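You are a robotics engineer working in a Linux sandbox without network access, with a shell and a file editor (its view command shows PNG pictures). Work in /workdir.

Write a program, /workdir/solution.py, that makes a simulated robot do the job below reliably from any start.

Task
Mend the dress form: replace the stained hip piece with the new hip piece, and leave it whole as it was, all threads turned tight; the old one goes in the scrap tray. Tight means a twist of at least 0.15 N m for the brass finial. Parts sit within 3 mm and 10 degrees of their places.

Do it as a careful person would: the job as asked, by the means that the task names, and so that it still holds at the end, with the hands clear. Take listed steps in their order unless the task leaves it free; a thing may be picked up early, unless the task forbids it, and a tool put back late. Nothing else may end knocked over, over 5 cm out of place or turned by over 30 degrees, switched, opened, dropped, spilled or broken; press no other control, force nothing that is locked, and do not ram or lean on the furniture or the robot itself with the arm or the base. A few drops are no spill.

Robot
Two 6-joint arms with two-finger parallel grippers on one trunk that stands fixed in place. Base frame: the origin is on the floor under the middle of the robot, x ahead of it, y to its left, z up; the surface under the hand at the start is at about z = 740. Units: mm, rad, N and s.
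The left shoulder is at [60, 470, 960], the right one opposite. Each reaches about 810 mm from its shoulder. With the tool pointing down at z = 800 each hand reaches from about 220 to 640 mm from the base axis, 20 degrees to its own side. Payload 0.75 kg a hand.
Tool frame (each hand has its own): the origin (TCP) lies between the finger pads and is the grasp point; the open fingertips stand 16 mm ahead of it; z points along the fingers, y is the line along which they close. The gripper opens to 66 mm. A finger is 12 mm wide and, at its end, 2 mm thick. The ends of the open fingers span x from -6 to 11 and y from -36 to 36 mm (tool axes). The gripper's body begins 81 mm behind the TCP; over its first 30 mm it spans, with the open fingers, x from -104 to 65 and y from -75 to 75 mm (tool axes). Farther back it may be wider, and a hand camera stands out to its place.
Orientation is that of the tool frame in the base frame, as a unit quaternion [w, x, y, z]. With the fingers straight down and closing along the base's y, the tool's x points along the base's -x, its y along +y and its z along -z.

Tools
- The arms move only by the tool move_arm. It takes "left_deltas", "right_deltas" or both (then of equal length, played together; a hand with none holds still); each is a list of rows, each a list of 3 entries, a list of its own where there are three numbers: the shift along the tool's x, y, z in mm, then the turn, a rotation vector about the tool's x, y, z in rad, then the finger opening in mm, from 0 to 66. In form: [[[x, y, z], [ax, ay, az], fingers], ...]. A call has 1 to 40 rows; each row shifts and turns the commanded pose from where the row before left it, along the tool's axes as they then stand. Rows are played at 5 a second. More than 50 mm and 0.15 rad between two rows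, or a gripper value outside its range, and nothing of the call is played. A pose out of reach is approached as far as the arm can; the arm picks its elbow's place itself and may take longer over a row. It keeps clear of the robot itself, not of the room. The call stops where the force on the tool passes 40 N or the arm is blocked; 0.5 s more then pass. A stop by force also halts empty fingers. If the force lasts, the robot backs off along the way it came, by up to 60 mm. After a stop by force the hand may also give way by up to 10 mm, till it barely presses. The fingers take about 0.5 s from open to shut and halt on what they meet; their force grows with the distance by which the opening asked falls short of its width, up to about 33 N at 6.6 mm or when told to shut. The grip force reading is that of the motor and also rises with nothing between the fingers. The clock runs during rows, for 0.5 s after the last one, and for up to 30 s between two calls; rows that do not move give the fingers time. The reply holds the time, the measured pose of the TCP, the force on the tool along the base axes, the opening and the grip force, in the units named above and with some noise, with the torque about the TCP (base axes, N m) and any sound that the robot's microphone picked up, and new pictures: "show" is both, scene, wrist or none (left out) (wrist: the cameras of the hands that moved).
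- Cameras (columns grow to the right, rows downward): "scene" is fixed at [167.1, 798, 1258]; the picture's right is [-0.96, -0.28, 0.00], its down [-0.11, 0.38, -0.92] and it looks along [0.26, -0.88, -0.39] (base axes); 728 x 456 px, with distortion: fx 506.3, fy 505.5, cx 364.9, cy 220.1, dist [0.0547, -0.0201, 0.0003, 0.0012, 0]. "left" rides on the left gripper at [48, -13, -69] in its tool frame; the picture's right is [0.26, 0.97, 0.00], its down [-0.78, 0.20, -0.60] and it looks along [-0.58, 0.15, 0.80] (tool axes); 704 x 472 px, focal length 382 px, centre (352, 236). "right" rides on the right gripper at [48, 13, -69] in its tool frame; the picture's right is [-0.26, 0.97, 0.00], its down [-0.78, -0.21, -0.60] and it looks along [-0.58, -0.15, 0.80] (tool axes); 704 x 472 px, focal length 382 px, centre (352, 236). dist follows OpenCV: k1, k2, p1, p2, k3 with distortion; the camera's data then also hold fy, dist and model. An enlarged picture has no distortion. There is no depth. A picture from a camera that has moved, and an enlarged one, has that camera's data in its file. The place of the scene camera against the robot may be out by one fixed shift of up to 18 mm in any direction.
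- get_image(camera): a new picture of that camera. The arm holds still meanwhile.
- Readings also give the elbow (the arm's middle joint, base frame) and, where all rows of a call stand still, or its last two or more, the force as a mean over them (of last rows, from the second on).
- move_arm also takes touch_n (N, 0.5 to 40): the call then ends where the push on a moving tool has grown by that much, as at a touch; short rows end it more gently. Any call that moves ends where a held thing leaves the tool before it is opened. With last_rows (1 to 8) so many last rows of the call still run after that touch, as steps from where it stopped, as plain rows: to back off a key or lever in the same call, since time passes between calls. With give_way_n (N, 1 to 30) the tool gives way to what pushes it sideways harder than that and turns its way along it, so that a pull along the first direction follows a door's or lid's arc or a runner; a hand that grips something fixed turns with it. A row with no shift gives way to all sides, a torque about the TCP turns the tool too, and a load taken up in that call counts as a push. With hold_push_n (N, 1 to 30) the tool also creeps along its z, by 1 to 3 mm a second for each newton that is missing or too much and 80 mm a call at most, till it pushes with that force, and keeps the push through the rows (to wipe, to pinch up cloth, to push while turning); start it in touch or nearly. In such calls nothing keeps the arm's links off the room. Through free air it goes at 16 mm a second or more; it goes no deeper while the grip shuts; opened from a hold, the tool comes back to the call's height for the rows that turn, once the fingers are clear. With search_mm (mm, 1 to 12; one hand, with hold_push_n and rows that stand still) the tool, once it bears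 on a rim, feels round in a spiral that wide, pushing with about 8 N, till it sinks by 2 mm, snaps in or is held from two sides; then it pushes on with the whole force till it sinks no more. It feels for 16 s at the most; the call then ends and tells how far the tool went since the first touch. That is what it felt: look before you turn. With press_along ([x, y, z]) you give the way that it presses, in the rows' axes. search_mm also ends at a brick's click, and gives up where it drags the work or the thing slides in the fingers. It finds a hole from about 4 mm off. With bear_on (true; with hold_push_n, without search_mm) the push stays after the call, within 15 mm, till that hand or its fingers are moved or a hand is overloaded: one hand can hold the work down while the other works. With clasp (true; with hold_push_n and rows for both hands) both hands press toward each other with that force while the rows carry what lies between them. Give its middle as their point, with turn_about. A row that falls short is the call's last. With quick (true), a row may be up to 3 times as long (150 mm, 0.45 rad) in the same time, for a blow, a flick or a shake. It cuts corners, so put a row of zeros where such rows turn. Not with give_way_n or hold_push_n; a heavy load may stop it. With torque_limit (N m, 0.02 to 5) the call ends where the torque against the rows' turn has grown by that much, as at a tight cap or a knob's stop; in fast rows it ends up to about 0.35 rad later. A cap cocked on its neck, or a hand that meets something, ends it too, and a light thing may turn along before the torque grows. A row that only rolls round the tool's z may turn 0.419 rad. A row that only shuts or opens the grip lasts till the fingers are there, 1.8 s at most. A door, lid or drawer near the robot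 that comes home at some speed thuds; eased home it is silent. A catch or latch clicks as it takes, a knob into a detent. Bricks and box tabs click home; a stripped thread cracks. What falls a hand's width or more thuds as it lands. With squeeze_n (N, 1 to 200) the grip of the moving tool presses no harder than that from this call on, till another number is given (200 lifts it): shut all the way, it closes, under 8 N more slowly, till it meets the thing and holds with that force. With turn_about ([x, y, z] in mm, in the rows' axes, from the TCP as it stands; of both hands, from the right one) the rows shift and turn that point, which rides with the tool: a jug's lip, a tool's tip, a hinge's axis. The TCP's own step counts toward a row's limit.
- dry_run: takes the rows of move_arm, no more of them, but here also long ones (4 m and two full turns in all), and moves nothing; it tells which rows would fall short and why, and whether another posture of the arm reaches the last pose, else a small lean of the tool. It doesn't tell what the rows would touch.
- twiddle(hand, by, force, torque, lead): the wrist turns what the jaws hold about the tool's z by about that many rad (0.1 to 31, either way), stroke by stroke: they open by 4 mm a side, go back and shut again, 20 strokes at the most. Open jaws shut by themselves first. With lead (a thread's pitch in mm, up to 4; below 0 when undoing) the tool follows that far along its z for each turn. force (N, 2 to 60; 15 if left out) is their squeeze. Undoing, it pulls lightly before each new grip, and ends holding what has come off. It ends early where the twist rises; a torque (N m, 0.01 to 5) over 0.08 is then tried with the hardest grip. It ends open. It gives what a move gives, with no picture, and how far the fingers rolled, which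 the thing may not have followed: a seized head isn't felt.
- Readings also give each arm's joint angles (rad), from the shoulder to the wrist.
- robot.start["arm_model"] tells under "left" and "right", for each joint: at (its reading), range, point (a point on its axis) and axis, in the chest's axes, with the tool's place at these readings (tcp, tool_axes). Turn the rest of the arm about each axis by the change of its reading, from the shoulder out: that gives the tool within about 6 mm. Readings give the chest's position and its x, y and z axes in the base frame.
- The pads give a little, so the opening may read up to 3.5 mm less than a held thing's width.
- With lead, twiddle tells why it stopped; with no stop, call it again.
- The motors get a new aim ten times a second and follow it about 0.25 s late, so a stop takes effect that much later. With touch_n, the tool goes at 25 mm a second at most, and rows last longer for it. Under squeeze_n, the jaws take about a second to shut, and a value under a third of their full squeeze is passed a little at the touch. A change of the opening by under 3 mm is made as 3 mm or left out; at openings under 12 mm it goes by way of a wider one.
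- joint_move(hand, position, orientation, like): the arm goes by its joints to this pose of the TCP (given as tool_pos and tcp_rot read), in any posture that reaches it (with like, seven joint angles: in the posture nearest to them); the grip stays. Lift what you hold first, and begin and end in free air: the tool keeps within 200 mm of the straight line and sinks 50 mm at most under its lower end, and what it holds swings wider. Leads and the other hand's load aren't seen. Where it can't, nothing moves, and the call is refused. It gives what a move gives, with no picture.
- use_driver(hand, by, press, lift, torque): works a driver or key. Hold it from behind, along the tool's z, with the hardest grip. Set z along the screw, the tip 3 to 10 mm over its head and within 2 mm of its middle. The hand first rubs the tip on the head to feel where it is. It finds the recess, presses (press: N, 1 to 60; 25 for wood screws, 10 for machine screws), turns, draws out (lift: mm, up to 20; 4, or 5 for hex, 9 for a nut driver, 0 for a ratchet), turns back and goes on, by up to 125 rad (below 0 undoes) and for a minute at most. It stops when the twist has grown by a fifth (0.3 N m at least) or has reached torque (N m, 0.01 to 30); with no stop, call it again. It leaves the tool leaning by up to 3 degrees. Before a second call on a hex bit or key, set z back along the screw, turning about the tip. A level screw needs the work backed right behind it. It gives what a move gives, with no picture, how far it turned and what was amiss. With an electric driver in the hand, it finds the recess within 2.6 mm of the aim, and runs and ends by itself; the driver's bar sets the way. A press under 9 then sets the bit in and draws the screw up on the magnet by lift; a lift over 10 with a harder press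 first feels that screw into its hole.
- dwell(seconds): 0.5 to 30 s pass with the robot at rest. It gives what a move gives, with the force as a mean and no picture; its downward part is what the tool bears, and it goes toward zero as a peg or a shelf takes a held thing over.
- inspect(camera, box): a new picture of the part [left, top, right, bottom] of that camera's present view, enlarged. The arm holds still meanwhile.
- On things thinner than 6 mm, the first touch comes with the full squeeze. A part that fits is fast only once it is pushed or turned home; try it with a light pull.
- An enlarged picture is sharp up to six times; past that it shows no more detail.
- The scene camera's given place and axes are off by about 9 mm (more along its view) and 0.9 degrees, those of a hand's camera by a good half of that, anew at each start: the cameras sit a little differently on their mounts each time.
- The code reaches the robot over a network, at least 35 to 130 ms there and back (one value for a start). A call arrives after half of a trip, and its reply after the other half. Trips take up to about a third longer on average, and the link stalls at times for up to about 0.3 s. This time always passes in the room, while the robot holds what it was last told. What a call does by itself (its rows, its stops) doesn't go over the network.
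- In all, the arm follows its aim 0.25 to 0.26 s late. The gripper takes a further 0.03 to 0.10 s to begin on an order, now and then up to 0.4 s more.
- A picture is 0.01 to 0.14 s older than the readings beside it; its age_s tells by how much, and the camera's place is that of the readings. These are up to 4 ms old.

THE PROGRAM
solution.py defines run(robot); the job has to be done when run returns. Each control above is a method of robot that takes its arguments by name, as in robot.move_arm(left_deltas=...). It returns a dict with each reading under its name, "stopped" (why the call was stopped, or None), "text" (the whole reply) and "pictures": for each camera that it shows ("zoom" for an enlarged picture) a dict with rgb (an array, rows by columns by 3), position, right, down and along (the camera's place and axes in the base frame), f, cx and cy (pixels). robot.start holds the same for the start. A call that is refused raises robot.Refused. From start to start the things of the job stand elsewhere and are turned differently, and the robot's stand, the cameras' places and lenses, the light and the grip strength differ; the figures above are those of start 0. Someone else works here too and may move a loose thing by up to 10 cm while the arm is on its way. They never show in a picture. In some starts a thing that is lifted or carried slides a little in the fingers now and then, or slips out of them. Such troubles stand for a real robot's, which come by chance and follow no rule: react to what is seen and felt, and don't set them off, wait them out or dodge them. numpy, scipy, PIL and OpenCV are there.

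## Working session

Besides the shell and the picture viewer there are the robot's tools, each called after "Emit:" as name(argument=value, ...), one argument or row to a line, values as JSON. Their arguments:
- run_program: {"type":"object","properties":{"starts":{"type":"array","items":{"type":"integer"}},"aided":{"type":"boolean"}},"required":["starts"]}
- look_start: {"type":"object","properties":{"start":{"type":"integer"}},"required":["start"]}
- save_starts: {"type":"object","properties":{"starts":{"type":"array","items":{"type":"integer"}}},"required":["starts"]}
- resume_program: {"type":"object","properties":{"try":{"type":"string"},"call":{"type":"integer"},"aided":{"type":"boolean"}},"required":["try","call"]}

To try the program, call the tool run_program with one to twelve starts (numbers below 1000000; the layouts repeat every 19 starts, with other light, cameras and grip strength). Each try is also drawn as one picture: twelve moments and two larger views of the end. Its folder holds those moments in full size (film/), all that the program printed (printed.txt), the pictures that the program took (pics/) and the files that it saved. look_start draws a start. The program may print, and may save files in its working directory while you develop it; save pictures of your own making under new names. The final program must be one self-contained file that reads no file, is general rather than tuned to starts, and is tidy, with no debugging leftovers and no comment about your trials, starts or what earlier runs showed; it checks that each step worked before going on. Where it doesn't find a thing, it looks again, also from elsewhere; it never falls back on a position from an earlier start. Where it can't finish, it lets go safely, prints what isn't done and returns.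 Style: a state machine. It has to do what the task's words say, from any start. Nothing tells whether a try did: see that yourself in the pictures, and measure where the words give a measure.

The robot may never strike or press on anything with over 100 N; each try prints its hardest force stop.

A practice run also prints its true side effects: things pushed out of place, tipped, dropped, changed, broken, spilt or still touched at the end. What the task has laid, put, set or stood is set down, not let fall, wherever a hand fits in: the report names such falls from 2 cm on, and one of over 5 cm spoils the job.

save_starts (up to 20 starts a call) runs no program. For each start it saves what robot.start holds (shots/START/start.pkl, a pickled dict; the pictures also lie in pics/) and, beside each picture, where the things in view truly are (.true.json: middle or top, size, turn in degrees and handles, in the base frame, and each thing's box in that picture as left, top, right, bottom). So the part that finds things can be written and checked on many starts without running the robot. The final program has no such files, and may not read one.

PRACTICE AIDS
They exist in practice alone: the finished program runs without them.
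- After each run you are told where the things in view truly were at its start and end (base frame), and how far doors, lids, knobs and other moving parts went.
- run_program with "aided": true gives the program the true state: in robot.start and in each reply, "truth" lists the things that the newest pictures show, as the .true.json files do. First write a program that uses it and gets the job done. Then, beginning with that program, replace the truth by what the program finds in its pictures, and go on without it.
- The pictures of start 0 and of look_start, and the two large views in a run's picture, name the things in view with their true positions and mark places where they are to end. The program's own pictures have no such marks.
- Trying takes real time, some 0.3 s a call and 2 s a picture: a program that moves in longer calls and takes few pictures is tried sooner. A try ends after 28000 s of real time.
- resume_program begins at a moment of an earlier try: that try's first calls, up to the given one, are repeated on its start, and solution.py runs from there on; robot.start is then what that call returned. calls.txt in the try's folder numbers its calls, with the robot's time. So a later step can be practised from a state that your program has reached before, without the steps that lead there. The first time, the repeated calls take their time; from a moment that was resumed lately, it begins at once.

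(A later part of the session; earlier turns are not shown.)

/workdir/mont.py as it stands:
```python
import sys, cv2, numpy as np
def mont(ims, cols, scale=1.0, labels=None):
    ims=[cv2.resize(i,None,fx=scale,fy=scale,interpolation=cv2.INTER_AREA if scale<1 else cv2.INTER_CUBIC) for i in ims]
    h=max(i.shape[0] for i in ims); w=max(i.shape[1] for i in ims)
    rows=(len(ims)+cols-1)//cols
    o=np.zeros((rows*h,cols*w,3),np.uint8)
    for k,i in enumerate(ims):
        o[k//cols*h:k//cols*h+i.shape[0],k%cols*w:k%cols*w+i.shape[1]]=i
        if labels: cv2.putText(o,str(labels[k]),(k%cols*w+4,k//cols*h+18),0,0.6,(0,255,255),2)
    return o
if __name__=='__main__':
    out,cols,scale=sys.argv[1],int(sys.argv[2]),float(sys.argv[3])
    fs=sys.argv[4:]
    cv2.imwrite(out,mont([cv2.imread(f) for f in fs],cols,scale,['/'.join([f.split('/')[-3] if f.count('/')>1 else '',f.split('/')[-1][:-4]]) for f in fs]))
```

```bash
cd /workdir; cat /tmp/plan.txt | cut -c1-330; echo; sed -n '/== unscrew/,$p' runs/025_start4/log.txt | grep -v "  T " | cut -c1-200; echo; sed -n '/== unscrew/,$p' runs/025_start17/log.txt | grep -E "height|swing|jaws|glide|!!|finial" | grep -v "  T "| cut -c1-190 | tail -52; python3 mont.py v/a.jpg 3 0.8 $(ls runs/025_start4/f/*.jpg | tail -3) $(ls runs/025_start17/f/*.jpg | tail -3)
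```

```text
0 turn l dip80 160 |fin l72 31>131 [250 -76] |nec l72 29>156 [478 456] |bus r44 35>213 [ 554 -228] |sta r28 141>29 T |new l47 216>92 P |bus r44 37>22 P |nec l72 47>26 P |fin l72 40>20 P TIGHTEN 11s
1 turn r dip90 210 |fin r72 27>110 [440   0] |nec r90 18>149 [ 516 -456] |bus r38 17>239 [ 478 -190] |sta r33 19>11 T |new l47 92>357 P |bus r38 33>10 P |nec r90 29>14 P |fin r72 35>23 P TIGHTEN 5s
2 turn l dip80 160 |fin r72 33>122 [ 250 -114] |nec r72 32>174 [ 250 -380] |bus r38 29>158 [ 402 -456] |sta r33 88>18 T |new l33 22>16 P |bus r38 25>15 P |nec r72 48>33 P |fin r72 30>23 P TIGHTEN 10s
3 turn r dip80 180 |fin r72 31>78 [ 250 -114] |nec r72 31>158 [ 554 -418] |bus r38 31>194 [ 250 -456] |sta r33 99>16 T 4s |new l33 23>55 P |bus r38 39>36 P |nec r72 48>24 P |fin r72 30>23 P TIGHTEN 9s
4 turn l dip90 210 |fin l72 32>83 [554 152] |nec r72 37>99 [250 -76] |bus r38 22>115 [ 516 -114] |sta r33 23>17 T |new l33 18>11 P |bus r38 26>6 P |nec r72 53>26 P |fin l72 32>19 P TIGHTEN 10s
5 turn l dip72 140 |fin l72 33>155 [440 190] |nec r72 32>182 [ 554 -418] |bus r38 181>160 [ 288 -456] |sta r28 84>28 T |new l33 18>67 [250 152] |new l33 20>63 [250 152] |new l33 20>63 [250 152] |new l33 20>63 [250 152] |new l33 20>63 [250 152] |new l33 20>63 [250 152] |new l33 20>63 [250 152] TAKE 13s
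6 turn l dip90 210 |fin l90 20>73 [478 114] |nec r72 35>95 [440 -38] |bus l38 19>240 [554 190] |sta r33 47>14 T |new l33 19>11 P |bus l38 25>11 P |nec r72 54>17 P |fin l90 28>9 P TIGHTEN 6s
7 turn r dip90 200 |fin r90 22>63 [250   0] |nec r90 22>116 [ 250 -114] |bus l38 70>167 [554 380] |sta r33 40>15 T |new l90 74>119 [364 418] |new l33 19>90 P |bus l38 24>60 P |nec r90 34>12 P |fin r90 25>7 P TIGHTEN 7s
8 turn l dip72 140 |fin l72 33>69 [326   0] |nec l72 30>104 [288 152] |bus r38 57>140 [ 250 -152] |sta r33 82>16 T |new l33 21>10 P |bus r38 27>42 P |nec l72 50>23 P |fin l72 33>20 P TIGHTEN 10s
9 turn l dip80 180 |fin l72 30>97 [554 266] |nec l72 29>212 [326  38] |bus l58 128>492 [554 418] |sta l20 259>73 T |new l53 107>501 P |bus l58 130>120 P |nec l72 53>17 P |fin l72 29>19 P TIGHTEN 7s
10 turn l dip80 200 |fin l72 31>70 [326  38] |nec l72 28>140 [250 -76] |bus l38 18>155 [250 456] |sta l33 20>106 [402 -76] 6s |sta r33 33>4 T |new l33 35>16 P |bus l38 34>15 P |nec l72 68>18 P 4s |fin l72 32>19 P TIGHTEN 13s
11 turn l dip80 160 |fin l72 32>125 [250  76] |nec r72 36>169 [ 288 -342] |bus l38 24>339 [250 418] |sta r20 235>74 T 5s |new l33 23>62 P |bus l38 29>31 P |nec r72 48>35 P |fin l72 31>21 P TIGHTEN 10s
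12 turn l dip90 200 |fin l90 15>118 [554 380] |nec l72 23>153 [440   0] |bus r38 27>179 [ 516 -304] |sta r33 39>18 T |new l33 24>11 P |bus r38 28>15 P |nec l72 60>24 P |fin l90 19>14 P TIGHTEN 5s
13 turn l dip90 200 |fin l90 21>67 [478 114] |nec l90 21>114 [516 266] |bus r38 25>163 [ 250 -114] |sta r33 81>20 T |new l47 189>184 P |bus r38 25>9 P |nec l90 32>9 P |fin l90 26>8 P TIGHTEN 8s
14 turn l dip72 120 |fin l72 33>78 [288  38] |nec l72 32>140 [326 152] |bus r44 34>163 [ 554 -380] |sta r28 159>31 T |new l33 19>27 P |bus r44 35>24 P |nec l72 50>24 P |fin l72 32>22 P TIGHTEN 8s
15 turn l dip90 210 |fin l90 31>64 [326  76] |nec l90 22>84 [326 228] |bus l38 18>174 [250 342] |sta l20 80>269 T |new l33 19>16 P |bus l38 28>11 P |nec l90 30>16 P |fin l90 22>20 P TIGHTEN 4s
16 turn l dip72 140 |fin l72 32>73 [326  76] |nec l72 31>127 [250 190] |bus r44 175>160 [250 -38] |sta r39 349>35 T |new l55 1026>1192 P |bus r44 37>159 P |nec l72 50>27 P |fin l72 30>23 P TIGHTEN 9s
17 turn r dip72 140 |fin r72 33>70 [288   0] |nec r72 31>102 [ 288 -152] |bus l38 24>162 [250 152] |sta r33 21>13 T |new l33 43>30 P |bus l38 25>9 P |nec r72 50>23 P |fin r72 33>20 P TIGHTEN 6s
18 turn r dip72 120 |fin r72 33>74 [ 326 -114] |nec r72 32>130 [250   0] |bus l44 93>198 [478 456] |sta l39 339>183 [364   0] 5s |sta r60 62>51 T |new l39 41>327 P |bus l44 33>83 P |nec r72 55>20 P |fin r72 30>23 P TIGHTEN 16s

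 145.2 == unscrew call 28 
 158.4   go right [ 0.9   0.52  2.17 -0.6  -0.62  0.28] err [-2. -4.  5.  1.  1. -2.] 7s
 158.4   fit#13 1 stand s0.54 n630 d[-0.3  1.4  0.8  0.  -0.  -0.1] sd[0.7 0.7 0.6]
 161.5   glide right [369.  -4. 786.] left [-0.9  0.5  0.1 -0.  -0.1  0.4] F [-0.5, -0.7, 0.4]
 161.5   settle right [-0.9  0.5  0.1 -0.  -0.1  0.4] -> [-0.9  0.5  0.1 -0.  -0.1  0.4] miss 1.0 n0
 163.2   glide right [369.  -4. 776.] left [-0.2 -1.3 -2.8 -0.5  0.4 -0.5] F [-1.2, -2.0, 3.9]
 170.1   go left [-0.89  0.53  1.01 -0.06  1.49 -0.03] err [ -3. -10.  12.   0.  -2.  -5.] 7s
 170.1   fit#14 1 stand s0.61 n220 d[-0.3 -1.8 -0.9  0.   0.  -0.1] sd[0.7 0.7 0.7]
 170.1   fit#15 1 finial s0.29 n70 d[-0.   0.  -1.5  0.   0.   0. ] sd[0.1 0.1 0.5] | stand s0.63 n124 d[ 0. -0. -0.  0.  0.  0.] sd[0.1 0.1 0.4]
 170.1 !! Lost('the finial is not where it was')
 170.1 dress form sta [379.0, 38.0, 851.0] -90.0 0; new hip piece [372.0, 314.0, 783.0] -94.0 0; bust piece [377.0, 38.0, 894.0] -90.0 0; oak neck ring [379.0, 38.0, 943.0] -90.0 0; brass finial [379.

 302.0   jaws right 0 {'squeeze_n': 200} 24.0
 307.2   swing 116 twist 0.05 open 24.0 off [ 0.  -0.3 -0.7 -0.3  0.1 -0.1]
 309.1   jaws right 38.0 {} 38.0
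 314.4   fit#33 1 finial s0.59 n130 d[-0.1 -0.   0.2 -0.   0.  -0. ] sd[0.1 0.1 0.4] | stand s0.62 n114 d[ 0.1  0.  -0.1  0.   0.   0.3] sd[0.1 0.1 0.4]
 314.4   height 211.02 stand [460.  -61.2 740.4] yaw-100 tilt0.1 [([453.0, -53.0, 851.0], -99.0), ([453.0, -53.0, 967.0], -59.0)]
 319.9   jaws right 0 {'squeeze_n': 200} 24.2
 325.1   swing 116 twist -0.02 open 24.2 off [ 0.4  0.   2.8  0.3 -0.  -0.3]
 327.9   jaws right 38.0 {} 38.2
 333.2   fit#35 1 finial s0.60 n121 d[-0.1 -0.1  0.5 -0.   0.  -0. ] sd[0.1 0.1 0.4] | stand s0.59 n115 d[ 0.1  0.1 -0.1 -0.   0.   0.2] sd[0.1 0.1 0.4]
 333.2   height 211.58 stand [460.3 -61.2 740.2] yaw-100 tilt0.1 [([454.0, -54.0, 851.0], -99.0), ([454.0, -54.0, 967.0], 81.0)]
 338.4   jaws right 0 {'squeeze_n': 200} 24.0
 343.8   swing 116 twist 0.07 open 24.0 off [ 0.3 -0.4  0.5  0.2  0.2  0. ]
 345.7   jaws right 38.0 {} 38.0
 351.0   fit#37 1 finial s0.60 n130 d[-0.1 -0.   0.2 -0.   0.  -0. ] sd[0.1 0.1 0.4] | stand s0.62 n113 d[ 0.1  0.  -0.1  0.   0.   0.2] sd[0.1 0.1 0.4]
 351.0   height 211.92 stand [460.4 -61.4 740. ] yaw-101 tilt0.1 [([454.0, -54.0, 851.0], -99.0), ([454.0, -54.0, 968.0], -139.0)]
 356.2   jaws right 0 {'squeeze_n': 200} 24.0
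 361.4   swing 116 twist 0.01 open 24.0 off [ 0.5 -0.6 -3.6 -0.3  0.1  0.3]
 363.3   jaws right 38.0 {} 38.0
 369.0   fit#39 1 finial s0.59 n120 d[-0.1 -0.   0.2 -0.  -0.   0. ] sd[0.1 0.1 0.4] | stand s0.62 n118 d[ 0.1  0.  -0.  -0.   0.   0.1] sd[0.1 0.1 0.4]
 369.0   height 212.17 stand [460.5 -61.6 740. ] yaw-100 tilt0.1 [([454.0, -54.0, 851.0], -99.0), ([454.0, -54.0, 968.0], 1.0)]
 371.7   jaws right 0 {'squeeze_n': 200} 24.2
 376.9   swing 116 twist -0.00 open 24.2 off [ 0.4 -0.  -0.1  0.   0.2  0. ]
 379.3   jaws right 38.0 {} 38.2
 384.5   fit#41 1 finial s0.59 n123 d[-0.1 -0.   0.4  0.  -0.   0. ] sd[0.1 0.1 0.4] | stand s0.58 n122 d[ 0.1  0.   0.  -0.   0.   0.2] sd[0.1 0.1 0.4]
 384.5   height 212.59 stand [460.6 -61.6 740.1] yaw-101 tilt0.1 [([454.0, -54.0, 851.0], -99.0), ([454.0, -54.0, 969.0], 141.0)]
 385.9   jaws right 0 {'squeeze_n': 200} 24.0
 391.1   swing 116 twist -0.03 open 24.0 off [ 0.6 -0.3  0.2  0.3  0.1  0.2]
 393.0   jaws right 38.0 {} 38.0
 398.3   fit#43 1 finial s0.60 n127 d[-0.1 -0.   0.4 -0.  -0.   0. ] sd[0.1 0.1 0.4] | stand s0.61 n120 d[ 0.1  0.  -0.1 -0.   0.   0.4] sd[0.1 0.1 0.4]
 398.3   height 213.07 stand [460.5 -61.6 740.1] yaw-101 tilt0.1 [([454.0, -54.0, 851.0], -99.0), ([454.0, -54.0, 969.0], -79.0)]
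 402.1   jaws right 0 {'squeeze_n': 200} 24.0
 407.4   swing 116 twist -0.01 open 24.0 off [ 0.5 -0.4 -0.1 -0.   0.   0. ]
 409.0   glide right [461. -62. 988.] left [-0.2 -0.4  7.8  0.7 -0.6 -0.2] F [2.2, 1.2, 0.2]
 410.3   glide right [461. -62. 980.] left [-0.2 -0.1 -0.2  0.3 -0.2  0. ] F [-2.6, -3.3, 0.8]
 412.0   jaws right 38.0 {} 38.0
 417.3   fit#45 1 finial s0.60 n125 d[-0.1 -0.   0.3 -0.  -0.   0. ] sd[0.1 0.1 0.4] | stand s0.61 n123 d[ 0.1  0.  -0.1 -0.   0.   0.2] sd[0.1 0.1 0.4]
 417.3   height 213.41 stand [460.5 -61.6 740. ] yaw-100 tilt0.1 [([454.0, -54.0, 851.0], -99.0), ([454.0, -54.0, 969.0], 62.0)]
 422.4   jaws right 0 {'squeeze_n': 200} 24.2
 427.6   swing 116 twist -0.01 open 24.0 off [-0.   0.4 -2.9  0.1  0.3 -0.1]
 429.3   glide right [461. -63. 991.] left [ 0.2 -0.1  7.8  0.5 -0.4 -0.3] F [0.2, 1.8, -4.2]
 430.5   glide right [461. -63. 983.] left [ 0.3  0.1 -0.2  0.1  0.1 -0.1] F [-4.8, -3.1, -3.1]
 432.4   jaws right 38.0 {} 38.0
 437.7   fit#47 1 finial s0.60 n129 d[-0.1 -0.   0.4 -0.   0.  -0. ] sd[0.1 0.1 0.4] | stand s0.60 n123 d[ 0.1  0.  -0.1  0.   0.   0.1] sd[0.1 0.1 0.4]
 437.7   height 213.87 stand [460.6 -61.5 739.9] yaw-100 tilt0.1 [([454.0, -54.0, 851.0], -99.0), ([454.0, -54.0, 970.0], -159.0)]
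 440.3   jaws right 0 {'squeeze_n': 200} 24.0
 445.5   swing 116 twist 0.01 open 24.0 off [-0.2  0.2 -0.8  0.2  0.  -0. ]
 447.1   glide right [461. -63. 989.] left [-1.5 -0.8  1.   0.   0.1 -0. ] F [2.7, 2.9, 0.5]
 448.8   glide right [461. -63. 981.] left [-1.  -1.  -6.8 -0.5  0.7 -0.3] F [-0.6, -1.7, 2.1]
 450.7   jaws right 38.0 {} 38.0
 450.7   fit#49 1 finial s0.09 n110 d[-0. -0.  1.  0.  0.  0.] sd[0.1 0.1 0.5] | stand s0.56 n126 d[ 0.  0. -0. -0.  0.  0.] sd[0.1 0.1 0.4]
 450.7 !! Lost('the finial is not where it was')
 450.7 dress form sta [454.0, -54.0, 851.0] -99.0 0; new hip piece [513.0, 203.0, 783.0] -14.0 0; bust piece [452.0, -53.0, 894.0] -99.0 0; oak neck ring [454.0, -53.0, 943.0] -99.0 0; brass
```

View /workdir/v/a.jpg

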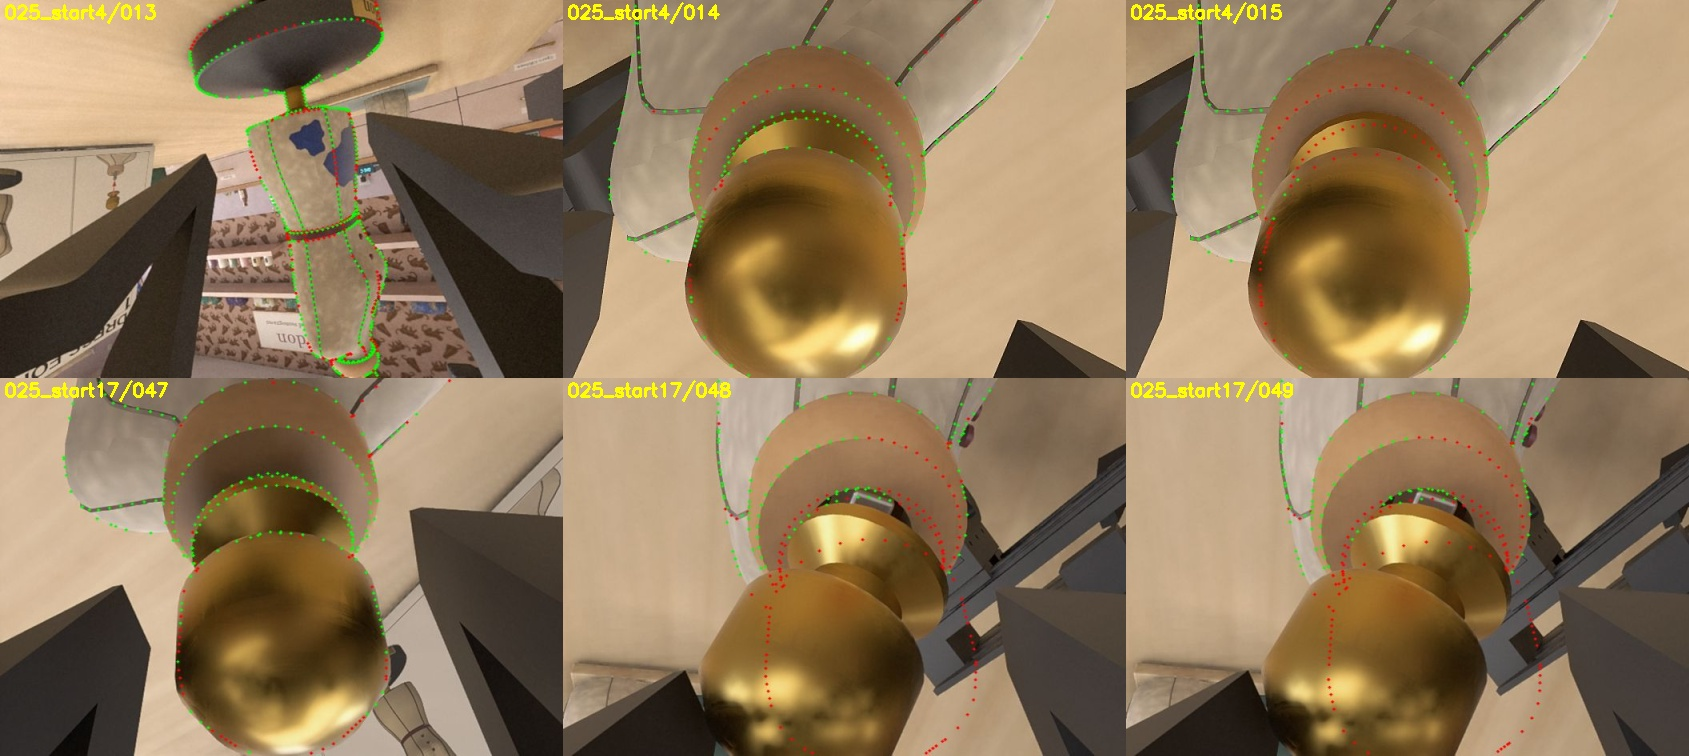

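```bash
cd /workdir && ls && wc -l src/*.py dev/*.py
```

```text
dev
mont.py
pics
runs
shots
snap
solution.py
src
start0
v
   256 src/a_head.py
   284 src/b_shapes.py
   204 src/c_calib.py
   181 src/d_fit.py
   132 src/e_plan.py
   197 src/f_arm.py
   328 src/g_scene.py
   137 src/h_reach.py
   319 src/i_hands.py
   129 src/j_job.py
    98 dev/dbg.py
    32 dev/dv.py
    32 dev/fit1.py
    32 dev/fit2.py
    36 dev/fit3.py
    50 dev/kin.py
     6 dev/lib.py
    15 dev/r.py
    85 dev/rig0.py
    75 dev/sfm.py
    89 dev/shopt.py
    31 dev/shp.py
     7 dev/sv.py
    15 dev/t_acc.py
    25 dev/t_cal.py
    32 dev/t_cal2.py
    16 dev/t_cal3.py
    15 dev/t_cal4.py
    20 dev/t_fing.py
    10 dev/t_log.py
    10 dev/t_o2.py
    14 dev/t_o3.py
    24 dev/t_ortho.py
    34 dev/t_plan.py
    25 dev/t_sag.py
    23 dev/t_scan.py
    13 dev/t_servo.py
    46 dev/t_survey.py
    38 dev/x.py
  3115 total
```

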